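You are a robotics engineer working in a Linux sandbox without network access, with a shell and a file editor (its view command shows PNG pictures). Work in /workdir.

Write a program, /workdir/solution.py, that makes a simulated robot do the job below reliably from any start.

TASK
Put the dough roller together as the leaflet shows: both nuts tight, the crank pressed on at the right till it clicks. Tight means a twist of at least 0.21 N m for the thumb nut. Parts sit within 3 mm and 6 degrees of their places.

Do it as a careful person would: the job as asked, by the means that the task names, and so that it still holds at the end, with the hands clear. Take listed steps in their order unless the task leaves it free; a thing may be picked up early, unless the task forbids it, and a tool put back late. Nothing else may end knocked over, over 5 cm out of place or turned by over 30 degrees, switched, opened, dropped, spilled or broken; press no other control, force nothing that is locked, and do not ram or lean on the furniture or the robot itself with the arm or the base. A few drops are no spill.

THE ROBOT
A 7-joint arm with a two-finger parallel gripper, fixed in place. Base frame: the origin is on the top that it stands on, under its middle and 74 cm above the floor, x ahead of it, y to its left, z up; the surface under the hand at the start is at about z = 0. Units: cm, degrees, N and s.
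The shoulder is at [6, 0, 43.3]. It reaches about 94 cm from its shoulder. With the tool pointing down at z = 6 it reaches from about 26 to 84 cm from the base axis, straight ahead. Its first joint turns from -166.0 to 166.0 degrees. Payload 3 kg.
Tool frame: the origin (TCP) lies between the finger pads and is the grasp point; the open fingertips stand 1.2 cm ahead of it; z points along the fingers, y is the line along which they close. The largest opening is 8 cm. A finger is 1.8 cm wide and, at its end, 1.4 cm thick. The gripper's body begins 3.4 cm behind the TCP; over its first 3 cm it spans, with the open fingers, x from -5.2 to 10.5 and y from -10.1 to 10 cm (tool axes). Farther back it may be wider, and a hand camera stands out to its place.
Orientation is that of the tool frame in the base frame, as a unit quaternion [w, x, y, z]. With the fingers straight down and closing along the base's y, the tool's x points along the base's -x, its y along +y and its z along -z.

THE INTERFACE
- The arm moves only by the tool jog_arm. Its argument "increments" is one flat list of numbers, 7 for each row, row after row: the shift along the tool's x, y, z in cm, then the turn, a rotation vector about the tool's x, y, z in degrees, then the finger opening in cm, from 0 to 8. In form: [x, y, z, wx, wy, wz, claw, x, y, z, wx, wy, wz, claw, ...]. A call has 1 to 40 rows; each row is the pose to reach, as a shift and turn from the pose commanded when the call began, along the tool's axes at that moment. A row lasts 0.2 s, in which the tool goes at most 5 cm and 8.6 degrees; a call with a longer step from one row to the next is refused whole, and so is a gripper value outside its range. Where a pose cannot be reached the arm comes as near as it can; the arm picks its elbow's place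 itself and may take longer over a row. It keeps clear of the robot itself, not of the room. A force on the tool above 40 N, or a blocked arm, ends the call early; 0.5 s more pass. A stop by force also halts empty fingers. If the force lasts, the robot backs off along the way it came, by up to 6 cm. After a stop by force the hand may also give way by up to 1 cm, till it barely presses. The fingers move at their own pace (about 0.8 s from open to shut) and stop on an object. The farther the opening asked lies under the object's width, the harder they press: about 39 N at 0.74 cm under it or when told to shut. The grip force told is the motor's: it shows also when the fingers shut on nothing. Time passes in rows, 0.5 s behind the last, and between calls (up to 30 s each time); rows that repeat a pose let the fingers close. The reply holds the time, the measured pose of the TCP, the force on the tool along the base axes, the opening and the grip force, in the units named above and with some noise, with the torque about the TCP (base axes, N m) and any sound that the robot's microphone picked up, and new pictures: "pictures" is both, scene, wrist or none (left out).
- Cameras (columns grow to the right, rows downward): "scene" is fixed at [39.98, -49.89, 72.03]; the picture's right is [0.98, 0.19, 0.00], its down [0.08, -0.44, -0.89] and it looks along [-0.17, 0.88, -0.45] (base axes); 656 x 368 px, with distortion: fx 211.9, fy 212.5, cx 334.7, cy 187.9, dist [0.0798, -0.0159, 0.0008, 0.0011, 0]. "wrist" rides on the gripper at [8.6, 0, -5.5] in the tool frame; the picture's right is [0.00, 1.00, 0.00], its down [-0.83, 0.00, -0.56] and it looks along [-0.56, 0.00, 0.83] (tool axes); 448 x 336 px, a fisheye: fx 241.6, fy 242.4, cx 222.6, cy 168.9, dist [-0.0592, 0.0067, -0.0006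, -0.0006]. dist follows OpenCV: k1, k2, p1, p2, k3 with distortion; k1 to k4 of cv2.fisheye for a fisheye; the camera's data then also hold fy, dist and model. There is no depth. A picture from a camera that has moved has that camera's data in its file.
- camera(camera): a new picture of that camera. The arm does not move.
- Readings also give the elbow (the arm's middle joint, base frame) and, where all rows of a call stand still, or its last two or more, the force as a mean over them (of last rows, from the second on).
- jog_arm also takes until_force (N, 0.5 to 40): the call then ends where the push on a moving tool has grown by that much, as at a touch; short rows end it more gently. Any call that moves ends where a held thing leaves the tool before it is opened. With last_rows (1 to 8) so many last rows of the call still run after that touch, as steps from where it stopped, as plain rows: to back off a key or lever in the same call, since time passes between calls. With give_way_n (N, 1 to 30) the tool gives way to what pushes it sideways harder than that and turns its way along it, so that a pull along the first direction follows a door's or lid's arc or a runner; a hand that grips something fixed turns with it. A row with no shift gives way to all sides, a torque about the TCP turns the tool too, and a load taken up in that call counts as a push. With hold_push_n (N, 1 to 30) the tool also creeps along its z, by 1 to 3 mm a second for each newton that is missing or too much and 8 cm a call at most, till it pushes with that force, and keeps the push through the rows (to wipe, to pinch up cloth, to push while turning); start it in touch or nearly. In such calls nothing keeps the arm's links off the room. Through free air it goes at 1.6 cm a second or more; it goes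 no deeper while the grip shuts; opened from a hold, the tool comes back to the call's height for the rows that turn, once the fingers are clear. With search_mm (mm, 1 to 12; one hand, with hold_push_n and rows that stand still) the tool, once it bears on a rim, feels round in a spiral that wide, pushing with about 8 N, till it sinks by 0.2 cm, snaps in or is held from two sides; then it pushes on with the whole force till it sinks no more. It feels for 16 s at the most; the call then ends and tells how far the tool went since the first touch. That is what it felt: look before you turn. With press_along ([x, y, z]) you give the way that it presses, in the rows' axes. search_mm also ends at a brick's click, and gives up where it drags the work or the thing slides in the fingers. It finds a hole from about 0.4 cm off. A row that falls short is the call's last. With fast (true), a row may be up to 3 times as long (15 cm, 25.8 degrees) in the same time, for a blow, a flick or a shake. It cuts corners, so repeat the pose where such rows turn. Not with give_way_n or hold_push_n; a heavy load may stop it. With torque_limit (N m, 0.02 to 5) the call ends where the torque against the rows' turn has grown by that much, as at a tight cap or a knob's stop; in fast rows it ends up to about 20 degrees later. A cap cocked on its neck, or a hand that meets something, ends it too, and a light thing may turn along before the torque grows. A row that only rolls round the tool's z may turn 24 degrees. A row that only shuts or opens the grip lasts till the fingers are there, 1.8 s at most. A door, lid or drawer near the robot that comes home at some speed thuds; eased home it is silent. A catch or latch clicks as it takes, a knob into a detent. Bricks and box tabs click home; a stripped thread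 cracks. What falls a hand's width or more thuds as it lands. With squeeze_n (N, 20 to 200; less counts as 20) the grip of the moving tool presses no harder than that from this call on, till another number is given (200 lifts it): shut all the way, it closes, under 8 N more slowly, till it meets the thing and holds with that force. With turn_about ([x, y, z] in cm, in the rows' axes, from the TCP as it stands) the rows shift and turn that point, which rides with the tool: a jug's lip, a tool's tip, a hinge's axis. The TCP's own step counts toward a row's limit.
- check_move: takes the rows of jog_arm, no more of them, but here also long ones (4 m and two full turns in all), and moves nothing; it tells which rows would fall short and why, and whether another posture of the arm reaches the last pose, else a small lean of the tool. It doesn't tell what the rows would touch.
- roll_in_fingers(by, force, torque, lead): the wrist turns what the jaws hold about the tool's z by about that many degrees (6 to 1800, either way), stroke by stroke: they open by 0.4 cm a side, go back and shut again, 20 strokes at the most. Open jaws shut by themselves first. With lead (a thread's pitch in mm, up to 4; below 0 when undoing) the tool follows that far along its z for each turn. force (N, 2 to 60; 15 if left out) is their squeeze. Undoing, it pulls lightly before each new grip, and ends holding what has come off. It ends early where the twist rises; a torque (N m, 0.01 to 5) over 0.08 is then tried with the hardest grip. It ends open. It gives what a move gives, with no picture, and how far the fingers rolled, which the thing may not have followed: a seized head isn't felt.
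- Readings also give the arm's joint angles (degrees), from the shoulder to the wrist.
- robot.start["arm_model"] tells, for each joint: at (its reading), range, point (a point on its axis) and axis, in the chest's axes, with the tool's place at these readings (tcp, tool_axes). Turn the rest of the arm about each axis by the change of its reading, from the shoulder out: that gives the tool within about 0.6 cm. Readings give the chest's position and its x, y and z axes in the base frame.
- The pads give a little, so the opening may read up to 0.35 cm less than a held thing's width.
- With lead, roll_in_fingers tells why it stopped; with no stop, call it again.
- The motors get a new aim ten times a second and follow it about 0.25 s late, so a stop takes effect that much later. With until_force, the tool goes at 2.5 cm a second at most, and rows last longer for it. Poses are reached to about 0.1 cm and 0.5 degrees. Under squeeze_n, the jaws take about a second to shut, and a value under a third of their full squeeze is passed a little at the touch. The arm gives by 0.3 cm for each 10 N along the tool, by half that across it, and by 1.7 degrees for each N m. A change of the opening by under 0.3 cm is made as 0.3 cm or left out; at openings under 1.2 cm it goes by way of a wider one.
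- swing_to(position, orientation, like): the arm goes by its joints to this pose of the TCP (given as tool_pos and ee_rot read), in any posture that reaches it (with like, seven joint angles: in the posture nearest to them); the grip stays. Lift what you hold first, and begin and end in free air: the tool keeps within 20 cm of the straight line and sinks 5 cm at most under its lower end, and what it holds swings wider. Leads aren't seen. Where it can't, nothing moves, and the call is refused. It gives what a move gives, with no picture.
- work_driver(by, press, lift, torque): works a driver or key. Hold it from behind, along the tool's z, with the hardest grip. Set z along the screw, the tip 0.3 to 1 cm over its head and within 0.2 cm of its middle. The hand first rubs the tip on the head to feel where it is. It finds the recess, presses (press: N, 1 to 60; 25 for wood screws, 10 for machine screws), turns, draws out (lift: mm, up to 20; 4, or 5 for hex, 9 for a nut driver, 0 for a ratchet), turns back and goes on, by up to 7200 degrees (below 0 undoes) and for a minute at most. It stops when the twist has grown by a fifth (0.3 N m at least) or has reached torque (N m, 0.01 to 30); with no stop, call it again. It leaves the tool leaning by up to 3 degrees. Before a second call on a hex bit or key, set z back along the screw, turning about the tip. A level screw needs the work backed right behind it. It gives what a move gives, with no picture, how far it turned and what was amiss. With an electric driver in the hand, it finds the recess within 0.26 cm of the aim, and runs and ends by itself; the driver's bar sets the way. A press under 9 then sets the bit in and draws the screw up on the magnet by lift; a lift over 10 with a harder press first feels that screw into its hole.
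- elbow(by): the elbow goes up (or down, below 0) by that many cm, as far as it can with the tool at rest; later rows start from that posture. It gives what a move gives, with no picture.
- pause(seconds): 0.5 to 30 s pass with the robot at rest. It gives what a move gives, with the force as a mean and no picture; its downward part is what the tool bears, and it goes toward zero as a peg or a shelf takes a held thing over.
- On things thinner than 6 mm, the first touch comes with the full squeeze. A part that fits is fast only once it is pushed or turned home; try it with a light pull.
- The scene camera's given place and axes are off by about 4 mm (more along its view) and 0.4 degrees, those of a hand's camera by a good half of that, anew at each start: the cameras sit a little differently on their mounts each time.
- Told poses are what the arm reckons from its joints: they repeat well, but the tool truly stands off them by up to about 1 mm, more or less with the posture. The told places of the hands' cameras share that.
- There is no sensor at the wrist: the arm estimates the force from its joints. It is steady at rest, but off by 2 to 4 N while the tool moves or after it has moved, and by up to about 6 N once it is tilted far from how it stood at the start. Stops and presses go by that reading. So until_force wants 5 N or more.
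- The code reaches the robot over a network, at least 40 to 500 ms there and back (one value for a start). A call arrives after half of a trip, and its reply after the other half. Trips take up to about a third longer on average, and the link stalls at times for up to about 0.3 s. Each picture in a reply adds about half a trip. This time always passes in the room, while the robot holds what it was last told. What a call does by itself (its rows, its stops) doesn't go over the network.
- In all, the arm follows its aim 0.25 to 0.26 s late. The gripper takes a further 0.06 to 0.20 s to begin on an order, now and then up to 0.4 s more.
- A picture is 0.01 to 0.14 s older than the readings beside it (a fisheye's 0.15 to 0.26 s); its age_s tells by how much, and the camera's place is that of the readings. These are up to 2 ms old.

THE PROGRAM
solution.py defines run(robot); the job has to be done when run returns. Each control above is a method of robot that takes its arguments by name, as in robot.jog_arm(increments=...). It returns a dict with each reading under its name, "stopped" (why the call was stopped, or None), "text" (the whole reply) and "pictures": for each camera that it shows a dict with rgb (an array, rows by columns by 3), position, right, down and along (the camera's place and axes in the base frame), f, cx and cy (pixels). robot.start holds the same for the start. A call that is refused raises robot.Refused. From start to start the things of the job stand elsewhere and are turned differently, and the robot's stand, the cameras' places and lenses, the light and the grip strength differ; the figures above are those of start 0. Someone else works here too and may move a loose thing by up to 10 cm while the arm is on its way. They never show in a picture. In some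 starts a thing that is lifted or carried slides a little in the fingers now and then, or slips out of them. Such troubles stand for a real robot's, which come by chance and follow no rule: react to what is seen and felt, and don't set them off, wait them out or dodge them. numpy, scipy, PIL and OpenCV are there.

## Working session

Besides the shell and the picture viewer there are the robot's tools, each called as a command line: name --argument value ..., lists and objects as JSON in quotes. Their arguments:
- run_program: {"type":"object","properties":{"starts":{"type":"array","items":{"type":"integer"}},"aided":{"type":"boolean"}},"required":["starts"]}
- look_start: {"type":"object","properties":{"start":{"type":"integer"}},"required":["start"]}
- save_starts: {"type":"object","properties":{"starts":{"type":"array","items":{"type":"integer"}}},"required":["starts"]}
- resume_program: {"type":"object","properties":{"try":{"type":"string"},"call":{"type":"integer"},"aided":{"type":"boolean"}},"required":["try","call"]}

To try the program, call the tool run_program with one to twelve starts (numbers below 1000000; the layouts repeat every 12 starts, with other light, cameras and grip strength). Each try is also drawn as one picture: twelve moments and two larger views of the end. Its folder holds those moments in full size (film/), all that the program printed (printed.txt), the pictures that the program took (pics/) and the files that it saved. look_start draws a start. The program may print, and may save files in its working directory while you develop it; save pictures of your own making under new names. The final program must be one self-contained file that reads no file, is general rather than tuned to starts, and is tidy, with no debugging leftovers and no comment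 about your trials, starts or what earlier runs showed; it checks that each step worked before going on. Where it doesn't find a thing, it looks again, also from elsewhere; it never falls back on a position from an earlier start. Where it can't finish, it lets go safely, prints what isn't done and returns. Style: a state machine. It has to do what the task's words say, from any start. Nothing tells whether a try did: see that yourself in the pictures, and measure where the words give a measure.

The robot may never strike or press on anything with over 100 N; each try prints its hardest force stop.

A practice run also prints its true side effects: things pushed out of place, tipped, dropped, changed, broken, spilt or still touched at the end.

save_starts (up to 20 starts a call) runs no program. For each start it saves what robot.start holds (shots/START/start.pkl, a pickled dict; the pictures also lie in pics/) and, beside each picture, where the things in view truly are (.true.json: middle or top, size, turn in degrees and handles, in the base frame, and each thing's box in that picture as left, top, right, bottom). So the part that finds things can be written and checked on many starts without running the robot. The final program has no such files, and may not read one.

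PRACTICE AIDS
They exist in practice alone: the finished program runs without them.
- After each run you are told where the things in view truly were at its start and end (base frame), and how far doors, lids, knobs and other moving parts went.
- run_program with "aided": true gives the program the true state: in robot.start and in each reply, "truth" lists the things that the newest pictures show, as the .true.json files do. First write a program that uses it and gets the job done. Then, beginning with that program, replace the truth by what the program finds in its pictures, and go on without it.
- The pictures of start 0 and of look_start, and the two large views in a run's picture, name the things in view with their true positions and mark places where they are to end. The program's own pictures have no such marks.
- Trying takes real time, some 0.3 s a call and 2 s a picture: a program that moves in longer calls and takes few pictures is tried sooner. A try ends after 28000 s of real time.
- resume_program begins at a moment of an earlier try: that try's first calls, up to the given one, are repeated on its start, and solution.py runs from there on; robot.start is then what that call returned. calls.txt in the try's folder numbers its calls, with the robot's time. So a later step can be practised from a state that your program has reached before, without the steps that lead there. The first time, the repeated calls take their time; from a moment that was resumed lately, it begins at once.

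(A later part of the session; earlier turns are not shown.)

```bash
cd /workdir && cat build.sh && wc -l src/*.py && cat src/60_job.py
```

```text
cd /workdir; cat src/[1-6]*.py "$@" > solution.py; python -c "import ast;ast.parse(open('solution.py').read())"
   234 src/10_geometry.py
   236 src/20_models.py
   265 src/30_fit.py
   227 src/35_find.py
   195 src/40_arm.py
   434 src/50_plan.py
   618 src/60_job.py
  2209 total


# ---------------------------------------------------------------- the job

# How far a fit may stray from what is expected (cm and degrees), and the steps that are searched beyond that.
LYING = [0.3, 0.3, 0.0, 0.0, 0.0, 4.0], {0: (1.8, 0.15), 1: (1.8, 0.15), 5: (6, 3)}
STANDING = [0.1, 0.1, 0.1, 0.06, 0.06, 0.2], {0: (0.7, 0.14), 1: (0.7, 0.14), 5: (3, 1)}
SEATED = [0.1, 0.1, 0.2, 1.0, 1.0, 1.0], {2: (1.2, 0.2)}

# Outlooks over the table: bearing from the base, distance from the robot, height and tilt of the tool.
SURVEY = (-16, 44, 32, 30), (-12, 64, 30, 12), (10, 64, 30, 12), (14, 44, 32, 30)
FARTHER = (32, 46, 38, 25), (0, 36, 32, 15), (-34, 46, 36, 25), (-26, 66, 32, 25), (0, 70, 32, 35), (0, 76, 26, 0)
# Outlooks round a point: shifts away from the robot and to its left, height, tilt and roll of the tool.
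ROUND = (0, 0, 6, 20, 0), (6, -6, 0, 0, 70), (4, -3, 0, 0, -80), (8, -2, 0, -15, 170), (3, 0, -2, 43, 0)

MOST_TROUBLES = 8


def outlook(bearing, distance, height, tilt):
    return turn(Z, bearing) @ shift(distance, 0, height) @ turn(Y, tilt) @ DOWN


class Job:
    """A state machine: each state is a method that returns the next one, or raises Trouble."""

    def __init__(self, robot):
        self.arm = Arm(robot)
        self.kinematics = self.arm.kinematics
        self.things, self.steps = [Thing(STAND, np.eye(4))], leaflet_steps()
        self.bearing = heading(self.arm.pose[:3, 3])
        self.hue = self.base = self.table = None
        self.step = self.thing = self.grip = self.take = self.leave = self.place = self.lands = None
        self.dragged = self.held = self.in_hand = self.way_out = self.lost_at = None
        self.troubles = self.jams = 0

    def run(self):
        state = self.find_base
        while state:
            state = self.advance(state)

    def advance(self, state):
        try:
            return state()
        except (Trouble, ValueError, IndexError) as trouble:
            print(f"Trouble in '{state.__name__}': {trouble}")
            self.troubles += 1
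            return self.give_up if self.troubles > MOST_TROUBLES else self.recover

    # ---- what is known

    def others(self, *left_out):
        return [t for t in self.things if t not in left_out and t is not self.held]

    def bodies(self, *left_out):
        bodies = [t.body for t in self.others(*left_out)]
        if self.held and self.held not in left_out:
            bodies.append((self.held.kind.shape, self.arm.pose @ self.in_hand))
        return bodies

    def missing(self):
        counts = {kind: count - sum(t.kind is kind for t in self.things) for kind, count in KIT.items()}
        return {kind: count for kind, count in counts.items() if count > 0}

    def lacking(self):
        """The missing kinds that the job cannot do without. The rollers mostly hide their rest."""
        return [kind for kind in self.missing() if kind is not REST]

    def built(self):
        return [t for t in self.things if t.seated or t is self.base]

    def forget(self, thing, point):
        self.things.remove(thing)
        self.lost_at = point

    def seat(self):
        """The pose in which the part is to end, with the base where it was last seen."""
        return self.base.pose @ self.place

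    def planner(self, thing):
        return Planner(self.kinematics, self.things, thing, self.step, self.base.pose)

    def plan(self):
        """The best way to bring a part for the step to its place, or first to a spot of the table."""
        parts, built = [t for t in self.things if t.kind is self.step.kind and not t.seated], Room(self.built())
        in_the_way = [t for t in parts if built.gap(t.kind.shape, [t.pose], 0.5) < 0.5]
        return self.plan_for(in_the_way) or self.plan_for([t for t in parts if t not in in_the_way])

    def plan_for(self, parts):
        planners, best = [self.planner(t) for t in parts], None
        for planner in planners:
            best = planner.direct(planner.thing.pose, best.cost if best else np.inf) or best
        for planner in planners:
            if best is None or (best.grip.cost > 2.5 and best.lands is None):
                staged = planner.staged(self.table.spots(self.others(planner.thing)))
                best = staged if staged and (best is None or staged.cost < best.cost + 1) else best
        for planner in planners if best is None else ():
            best = planner.cleared(self.table.spots(self.others(planner.thing)))
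            best = best or planner.dragged(self.table)
            if best:
                self.troubles += 1
                break
        return best

    # ---- moving and looking

    def must(self, stopped):
        if stopped:
            raise Trouble(stopped)

    def travel(self, joints, claw=None):
        """Brings the hand and its load to a posture, round everything that is known. False if there is no way."""
        arm = self.arm
        load = self.held and (self.held.kind.shape, self.in_hand)
        hand = hand_shape(round(max(claw or 0, arm.width), 1), True)
        nearby = apart(arm.pose, self.kinematics.forward(joints)[0])[0] < 5
        way = route(self.kinematics, Room(self.others()), arm.joints, joints, hand, load,
                    36 if self.base is None else 0 if nearby or load else 16)
        if way is None:
            return False
        up, across, down = way
        self.way_out = None
        self.must(arm.through(up, pace=1.5) or arm.swing(across))
        self.way_out = arm.aim
        if claw is not None and abs(claw - arm.width) > 0.3:
            arm.grip(claw)
        self.must(arm.through(down, pace=0.5, until_force=10))
        return True

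    def go_to(self, stop, claw=None):
        if not self.travel(stop.joints, claw):
            raise Trouble("there is no free way")
        self.way_out = self.arm.aim

    def look(self):
        view = self.arm.look()
        return view if self.hue is None else tint(view, self.hue)

    def tour(self, poses):
        """Views from those of the poses that the hand gets to."""
        views = []
        for pose in poses:
            joints = self.kinematics.solve(pose)
            if joints is not None and self.travel(joints, None if self.held else OPEN):
                views.append(self.look())
                if self.held:
                    views[-1].hand.append((self.held.kind.shape, views[-1].tool @ self.in_hand))
        return views

    def look_round(self, point, height, outlooks=ROUND):
        """Views of a point from all round. An outlook out of reach is swung about the point toward the robot."""
        about, poses = shift(point[0], point[1]) @ turn(Z, heading(point)), []
        for x, y, z, tilt, roll in outlooks:
            swung = (about @ turn(Y, -back) @ shift(x, y, height + z) @ turn(Y, tilt) @ turn(Z, roll) @ DOWN
                     for back in (0, 18, 32, 45))
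            poses += itertools.islice((T for T in swung if self.kinematics.solve(T) is not None), 1)
        return self.tour(poses)

    def overlook(self, outlooks):
        views = self.tour([outlook(self.bearing + aside, *rest) for aside, *rest in outlooks])
        if not views:
            raise Trouble("there is no free way to look over the table")
        return views

    def locate(self, thing, views):
        """Fits a lying thing near its last known pose; tells whether it is there."""
        others = self.bodies(thing, self.held)
        fit = settle([thing.body], views, others, shift(*thing.middle), *LYING)
        match = outline_match(thing.kind.shape, fit.move @ thing.pose, views, others)
        log("locate", thing.kind.name, fit, match)
        strictness = 0.65 if thing.examined or not thing.kind.pinches else 1.0
        if min(match / 0.18, fit.support / 0.42, (fit.support + match) / 0.72) < strictness:
            return False
        thing.pose = fit.move @ thing.pose
        return True

    def confirm(self, complaint):
        """Looks at the part that is being worked on, and forgets it if it is not there."""
        thing, views = self.thing, [self.look()]
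        if not self.locate(thing, views):
            self.forget(thing, thing.middle)
            raise Trouble(f"the {thing.kind.name} {complaint}")
        thing.pose = right_side_up(thing.kind, thing.pose, views, self.bodies(thing), 8)

    def locate_base(self, views):
        """The same for the base with all that is built on it."""
        x, y = self.base.pose[:2, 3]
        self.move_base(shift(x, y) @ turn(Z, heading(self.base.pose[:, 0])) @ inverse(self.base.pose))
        firm = [t for t in self.built() if t.kind in (BASE, BLOCK, TOP, BAR)]
        fit = settle([t.body for t in firm], views, self.bodies(*firm), self.base.pose @ shift(z=8), *STANDING)
        log("base", "", fit)
        if fit.support < 0.4:
            return False
        self.move_base(fit.move)
        return True

    def move_base(self, move):
        for thing in self.built():
            thing.pose = move @ thing.pose

    def locate_held(self, view):
        """Finds how the part lies in the fingers."""
        if not self.holding():
            raise Trouble(f"the {self.held.kind.name} has left the fingers")
        fit, pose = in_fingers(self.held.kind.shape, view.tool @ self.in_hand, view, self.bodies(self.held))
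        log("held", self.held.kind.name, fit, fit.merit)
        note("moved", as_step(inverse(view.tool) @ pose @ inverse(self.in_hand)))
        self.in_hand = inverse(view.tool) @ pose

    def holding(self):
        return self.arm.width > max(0.5 * self.grip.width, self.grip.width - 0.7)

    def let_go(self, claw):
        self.held.pose = self.arm.pose @ self.in_hand
        self.held = None
        self.arm.aim = self.arm.pose
        self.arm.grip(claw)

    def take_stock(self, views):
        """Forgets the things that the views miss in their places, and looks in them for what is missing."""
        centre = apply(turn(Z, self.bearing), (54, 0, 0))
        if not self.locate_base(views):
            whole = machine(self.built(), self.base.pose)
            for found in find(whole, whole.rests, 1, views, self.others(*self.built()), centre, 35):
                pose = min((found.pose @ twin for twin in whole.twins), key=lambda T: apart(T, self.base.pose)[1])
                self.move_base(pose @ inverse(self.base.pose))
        for thing in self.others(*self.built()):
            if thing.kind not in KIT or self.locate(thing, views):
                continue
            if thing.kind.pinches:
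                self.forget(thing, thing.middle)
                continue
            for found in find(thing.kind, thing.kind.rests, 1, views, self.others(thing), centre, 48):
                thing.pose = found.pose
        for kind, count in self.missing().items():
            found = find(kind, kind.rests, count, views, self.others(), centre, 48)
            self.things += [thing for thing in found if kind is LEAFLET or self.table.depth(thing.middle) > -2]

    def check_shelves(self, views):
        """The shelves stand loose in their sockets: the step of one that has been knocked out is open again."""
        for step in self.steps:
            if step.kind is SHELF and step.done and step.repeats < 2:
                shelf = step.part
                fit = refine([shelf.body], views, self.bodies(shelf), shelf.pose, SEATED[0])
                log("shelf", step.name, fit, fit.merit)
                if fit.seen > 100 and fit.merit < 0.45:
                    print(f"The {step.name} has left its place.")
                    self.forget(shelf, shelf.middle)
                    step.part, step.done, step.repeats = None, False, step.repeats + 1

    # ---- states: getting to know the table

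    def find_base(self):
        views = []
        for aside in (0, -28, 28, -56, 56, -84, 84):
            views += self.overlook([(aside, 46, 38, 28)])
            hue = table_hue(views)
            for base in find(BASE, BASE.rests, 1, [tint(v, hue) for v in views], self.things, np.zeros(3), 85):
                self.bearing = heading(base.middle)
                return self.survey
        raise Trouble("the base is not found")

    def survey(self):
        views = self.overlook(SURVEY)
        self.hue = table_hue(views)
        views = [tint(view, self.hue) for view in views]
        for kind, count in self.missing().items():
            self.things += find(kind, kind.rests[:1], count, views, self.things, apply(turn(Z, self.bearing), 54 * X), 48)
        self.base = next((t for t in self.things if t.kind is BASE), None)
        if self.base is None:
            self.things = self.things[:1]
            raise Trouble("the base is not found")
        self.table = Table(views, self.things, self.base.middle)
        close = self.look_round(self.base.middle, 22)
        marks = [t for t in self.things if t.kind in (BASE, BLOCK, TOP)]
        self.arm.mount, poses = calibrate(close, [t.body for t in marks], self.arm.mount)
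        note("mount", as_step(self.arm.mount))
        for thing, pose in zip(marks, poses):
            thing.pose = pose
        for view in views:
            view.remount(self.arm.mount)
        self.base.pose = right_way_round(BASE, self.base.pose, close, self.bodies(self.base))
        self.take_stock(views + close[:1])
        return self.search if self.lacking() else self.choose

    def search(self):
        """Looks over the table anew, then closely at what is new or lost, and farther while something is missing."""
        views, known = self.overlook(SURVEY), list(self.things)
        self.take_stock(views)
        if not self.held:
            self.check_shelves(views)
        points = [self.base.middle if self.lost_at is None else self.lost_at] if self.lacking() else []
        points += [t.middle for t in self.things if t not in known]
        if points:
            views += self.look_round(points[0], 18)
            self.take_stock(views)
            for thing in [t for t in self.things if t not in known and t.kind.pinches]:
                thing.pose = find_tumbled(thing.kind, views, self.others(thing), self.table, thing.middle, thing.pose)
            for kind in [kind for kind in self.lacking() if kind.pinches]:
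                pose = find_tumbled(kind, views, self.others(), self.table, points[0])
                self.things += [] if pose is None else [Thing(kind, pose)]
            for thing in self.things:
                thing.examined = thing not in known
        if self.lacking():
            self.take_stock(views + self.tour([outlook(self.bearing + aside, *rest) for aside, *rest in FARTHER]))
        return self.carry if self.held else self.choose

    # ---- states: bringing a part
< truncated lines 318-329 >
...n()
        if plan is None:
            raise Trouble(f"no {self.step.kind.name} is {'found' if self.step.kind in self.missing() else 'in reach'}")
        log_plan(self.step, plan)
        self.thing, self.grip, self.take, self.leave = plan.thing, plan.grip, plan.take, plan.leave
        self.lands, self.dragged = plan.lands, plan.dragged
        self.place = inverse(self.base.pose) @ plan.leave.pose if plan.lands is None else None
        return self.approach

    def approach(self):
        self.go_to(self.take, self.take.claw)
        self.confirm("is not where it was")
        if np.any(np.greater(apart(self.thing.pose, self.take.pose), (0.8, 20))):
            return self.choose
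        return self.drag if self.dragged else self.grasp

    def drag(self):
        """Presses on the part and draws it over the table."""
        arm, stroke = self.arm, (self.lands - self.take.pose)[:3, 3]
        tool = self.thing.pose @ self.grip.pose
        arm.through([shift(*self.take.out * 0.15) @ tool, tool, raised(tool, -0.5)], pace=0.3, until_force=6)
        if abs(arm.pose[2, 3] - tool[2, 3]) > 0.4:
            raise Trouble(f"the fingers did not meet the {self.thing.kind.name} as they should")
        self.way_out = shift(*stroke + self.leave.out) @ tool
        self.must(arm.bear([arm.aim] * 5 + line(arm.aim, shift(*stroke) @ arm.aim, 0.4), 8))
        self.must(arm.go(self.way_out, pace=1.0))
        arm.grip(OPEN)
        self.thing.pose = self.lands
        self.confirm("did not come along as it should")
        return self.choose

    def pinch(self, out):
        """Comes down on the part from the shift out and shuts the fingers on it."""
        arm, tool = self.arm, self.thing.pose @ self.grip.pose
        self.must(arm.through([shift(*out * 0.8) @ tool, tool], pace=0.4, until_force=8))
        arm.grip(0.0)
        note("width", arm.width, self.grip.width, arm.reading["finger_force"])
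        if not -0.45 < arm.width - self.grip.width < 0.25:
            raise Trouble(f"the fingers did not shut on the {self.thing.kind.name} as they should")
        self.held, self.in_hand, self.thing.examined = self.thing, inverse(self.grip.pose), False

    def grasp(self):
        arm, thing = self.arm, self.thing
        at_risk = self.table.depth(thing.middle) < 10 or np.hypot(*thing.middle[:2]) > 75
        inward = 6 * at_risk * unit((self.base.middle - thing.middle) * (1, 1, 0))
        corners = self.planner(thing).lift(self.grip, self.take.out, inward)
        thing.failed_grips.append(self.grip.pose)
        self.pinch(self.take.out)
        self.way_out = corners[-1]
        self.must(arm.through(corners, pace=0.5, until_force=14))
        self.locate_held(self.look())
        thing.failed_grips.pop()
        return self.carry

    def carry(self):
        """Takes the part before its place, or over a spot of the table if it is held unfit for that."""
        planner, grip = self.planner(self.held), Grip(inverse(self.in_hand), self.grip.width, 0)
        slid = np.any(np.greater(apart(grip.pose, self.grip.pose), (0.4, 5)))
        if self.place is not None and self.jams >= 2:
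            self.held.failed_grips.append(self.grip.pose)
            self.place = self.leave = None
        elif self.place is not None and (self.troubles or slid):
            self.leave = planner.in_place(grip)
            self.place = self.leave and inverse(self.base.pose) @ self.leave.pose
        elif self.leave and slid:
            self.leave = planner.on_table(self.leave.pose, grip)
        if self.leave is None:
            self.leave = planner.anywhere(grip, self.table.spots(self.others()))
            if self.leave is None:
                raise Trouble(f"there is no place for the {self.held.kind.name}")
            self.lands = self.held.kind.grounded(self.leave.pose)
        self.grip = grip
        self.go_to(self.leave)
        return self.lay_down if self.place is None else self.align

    def lay_down(self):
        arm, leave = self.arm, self.leave
        self.locate_held(self.look())
        tool = leave.pose @ inverse(self.in_hand)
        arm.through([shift(*leave.out * 0.8) @ tool, tool, raised(tool, -0.2)], pace=0.3, until_force=6)
        self.let_go(leave.claw)
        self.thing.pose, self.jams = self.lands, 0
        self.must(arm.go(self.way_out, pace=1.0))
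        self.confirm("does not lie as it was laid")
        return self.choose

    # ---- states: building it in

    def align(self):
        """Lines the part up with its place, both seen in one view."""
        for _ in range(3):
            view = self.look()
            self.locate_held(view)
            if not self.locate_base([view]):
                raise Trouble("the base is not where it was")
            if np.any(np.greater(apart(inverse(self.in_hand), self.grip.pose), (0.5, 6))):
                return self.carry
            before = shift(*self.leave.out) @ self.seat() @ inverse(self.in_hand)
            close = np.all(np.less(apart(before, self.arm.pose), (0.45, 2.5)))
            self.must(self.arm.go(before, pace=0.3, until_force=10))
            self.way_out = before
            if close:
                break
        return self.press if self.step.kind is CRANK else self.insert

    def left(self):
        """How far the held part still is from its place, along its way."""
        return (self.arm.pose @ self.in_hand - self.seat())[:3, 3] @ unit(self.leave.out)

    def insert(self):
        """Lowers the part into its place, and feels for the way where it catches."""
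        arm, short = self.arm, self.leave.short
        for _ in range(4):
            stopped = arm.go(raised(arm.aim, (short or -0.3) - self.left()), pace=0.25, until_force=7)
            note("insert", bool(stopped), (arm.pose @ self.in_hand - self.seat())[:3, 3], arm.force)
            if self.step.kind is BAR and self.holding() and self.left() < 1.2:
                arm.wiggle(10)
                note("wiggled", (arm.pose @ self.in_hand - self.seat())[:3, 3], arm.force, arm.reading["stopped"])
            if not self.holding():
                self.held = None
                return self.withdraw
            if self.left() > short + self.step.slack:
                view = self.look()
                self.locate_held(view)
                self.locate_base([view])
            if self.left() < short + self.step.slack:
                self.let_go(self.leave.claw)
                return self.withdraw
            arm.feel(-Z, 6, 4)
            note("felt", (arm.pose @ self.in_hand - self.seat())[:3, 3], arm.force, arm.reading["stopped"])
        self.jams += 1
        raise Trouble(f"the {self.step.name} does not go in")

    def press(self):
        """Pushes the crank on till it clicks, with less force than would shift the machine."""
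        arm, way = self.arm, unit(self.leave.out)
        arm.sounds.clear()
        for force in (7, 7, 11, 15):
            arm.go(raised(arm.aim, -0.1 - 0.04 * force - self.left(), way), pace=0.12, until_force=force)
            note("press", (arm.pose @ self.in_hand - self.seat())[:3, 3], arm.force)
            if not self.holding():
                break
            if any(word in sound for sound in arm.sounds for word in ("snap", "click")) and self.left() < 0.5:
                self.let_go(self.leave.claw)
                return self.withdraw
            if self.left() > 1.0:
                arm.feel(-way, 8, 3)
        self.jams += 1
        raise Trouble("the crank does not click on")

    def withdraw(self):
        arm = self.arm
        arm.grip(self.leave.claw)
        along = unit(self.leave.out)
        self.must(arm.go(raised(arm.aim, (self.way_out - arm.aim)[:3, 3] @ along, along), pace=1.0))
        return self.verify

    def verify(self):
        """Sees that the part sits in its place, from further outlooks if the first leaves a doubt."""
        thing, views, (freedom, spans) = self.thing, [self.look()], SEATED
        guesses = [(np.eye(4), height) for height in {0, self.leave.short}]
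        if thing.kind is CRANK:  # it swings round by its weight
            guesses, freedom, spans = [(twin, 0) for twin in CRANK.twins], [0.1] * 3 + [5, 1, 1], {3: (8, 2)}

        def fitted(twin, height):
            pose = raised(self.seat() @ twin, height)
            fit = settle([(thing.kind.shape, pose)], views, self.bodies(thing), pose, freedom, spans)
            return fit, fit.move @ pose, self.seat() @ twin

        thing.pose = self.seat()
        for more in (False, True):
            if more:
                views += self.look_round(thing.middle, 22, ROUND[:3])
                self.locate_base(views)
            fit, pose, seat = max((fitted(*guess) for guess in guesses), key=lambda entry: entry[0].merit)
            off, height = as_step(inverse(seat) @ pose), (pose - seat)[2, 3]
            log("verify", thing.kind.name, fit, fit.merit)
            if fit.merit > (0.3 if more else 0.5) and np.abs(off[:2]).max() < 0.35 and np.abs(off[4:]).max() < 5:
                if -0.35 - THREAD_LENGTH * (thing.kind is NUT) < height < self.step.slack:
                    thing.pose, thing.seated, self.step.part = seat, True, thing
                    return self.screw if thing.kind is NUT else self.finish_step
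                if height > 0 and more and self.troubles < MOST_TROUBLES:
                    thing.pose = pose
                    return self.reseat
        self.forget(thing, thing.middle)
        raise Trouble(f"the {self.step.name} is not in its place")

    def reseat(self):
        """Takes hold again of a part that sticks over its place."""
        planner, height = self.planner(self.thing), (self.thing.pose - self.seat())[2, 3]
        stops = [(grip, planner.into(self.seat(), grip)) for grip in planner.grips(self.seat())[:40]]
        stops = [(grip, stop) for grip, stop in stops if stop and stop.short < height]
        self.troubles += 1
        if not stops:
            raise Trouble(f"the {self.step.name} sticks where the fingers do not get to it")
        self.grip, self.leave = min(stops, key=lambda entry: entry[0].cost + entry[1].cost)
        self.go_to(self.leave, self.leave.claw + 0.3)
        self.pinch(self.leave.out - height * Z)
        return self.insert

    def screw(self):
        """Rolls the nut down its post till the twist rises."""
        arm, nut = self.arm, self.thing
        bottom = self.base.pose @ self.step.place @ shift(z=-THREAD_LENGTH)
        over = shift(*bottom[:3, 3]) @ shift(z=THREAD_LENGTH + 4.0) @ turn(Z, heading(bottom[:, 3])) @ DOWN
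        joints = self.kinematics.solve(over)
        if joints is None or not self.travel(joints, 4.5):
            raise Trouble("there is no free way")
        self.way_out, stopped = over, None
        for _ in range(8):
            view = self.look()
            self.locate_base([view])
            bottom = self.base.pose @ self.step.place @ shift(z=-THREAD_LENGTH)
            fit = settle([nut.body], [view], self.bodies(nut), nut.pose, [0.1, 0.1, 0.4, 0.3, 0.3, 0.1], {2: (0.8, 0.1)})
            log("nut", "", fit)
            if fit.support < 0.4:
                self.troubles += 1
                self.step.part, nut.seated = None, False
                return self.verify if self.troubles < MOST_TROUBLES else self.give_up
            nut.pose = fit.move @ nut.pose
            height = nut.pose[2, 3] - bottom[2, 3]
            note("nut height", round(height, 2), stopped, arm.reading["time"])
            if stopped and height < 0.3:
                return self.tighten
            tool = shift(*apply(nut.pose, (0, 0, 1.5)) - over[:3, 3]) @ over
            self.must(arm.go(tool, claw=4.5, pace=0.4, until_force=8))
            if stopped:
                arm.roll(-180, 0.3)
            stopped = arm.roll(int(np.clip(3600 * height / THREAD_PITCH_MM + 540, 540, 1800)), 0.3)
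            note("rolled", arm.reading.get("fingers rolled"), arm.pose[:3, 3] - tool[:3, 3])
        raise Trouble("the nut does not run down")

    def tighten(self):
        """Turns on in small steps till the twist, which one reading tells only roughly, is well over tight."""
        arm = self.arm
        arm.go(arm.aim @ turn(Z, -12), claw=4.5)
        idle = np.mean([arm.twist(3) for _ in range(4)])
        arm.grip(0.0)
        twists = [arm.twist(3) - idle for _ in range(3)]
        while np.mean(twists[-3:]) < 2 * TIGHT and len(twists) < 20:
            twists.append(arm.twist(3) - idle)
        note("twists", round(idle, 2), np.array(twists))
        arm.grip(4.5)
        self.must(arm.go(raised(arm.aim, 4.0), pace=1.0))
        if np.convolve(twists, np.ones(3) / 3, "valid").max() < 1.3 * TIGHT:
            raise Trouble("the nut does not get tight")
        return self.finish_step

    def finish_step(self):
        self.step.done, self.troubles, self.jams, self.lost_at = True, 0, 0, None
        return self.choose

    # ---- states: trouble and the end

    def recover(self):
        """Backs out the way that the hand came, and looks again."""
        arm = self.arm
        if self.held and not self.holding():
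            thing, self.held = self.held, None
            if self.place is not None and np.hypot(*(arm.pose @ self.in_hand - self.seat())[:2, 3]) < 1.0:
                return self.withdraw  # it may have slid home
            self.forget(thing, arm.pose[:3, 3])
        if not self.held and arm.claw < arm.width + 0.3 < OPEN:
            arm.grip(max(arm.width, self.grip.width if self.grip else 0) + 1.0)
        arm.go(raised(arm.aim, 3.0) if self.way_out is None else self.way_out, pace=0.5, until_force=15)
        if self.held and self.holding():
            self.locate_held(self.look())
        return self.find_base if self.base is None else self.search

    def give_up(self):
        try:
            if self.held and self.holding():
                self.place = self.leave = None
                self.carry()()
        except Trouble as trouble:
            print(f"Trouble in laying down: {trouble}")
        try:
            if self.held:
                self.arm.go(raised(self.arm.aim, 1.3 - self.arm.aim[2, 3]), pace=0.4, until_force=6)
                self.let_go(self.arm.width + 1.0)
            self.rise()
        except Trouble as trouble:
            print(f"Trouble in letting go: {trouble}")
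        print("Not done:", ", ".join(s.name for s in self.steps if not s.done) or "nothing")

    def rise(self):
        self.arm.go(raised(self.arm.aim, max(28 - self.arm.aim[2, 3], 0)), pace=0.5, until_force=10)

    def inspect(self):
        """A last look over the whole, which leaves the hand well clear of it."""
        views = self.overlook(SURVEY)
        if self.locate_base(views):
            self.check_shelves(views)
        if not all(step.done for step in self.steps):
            return self.search
        print("The dough roller is put together: both nuts are tight and the crank has clicked on.")


def run(robot):
    Job(robot).run()
```

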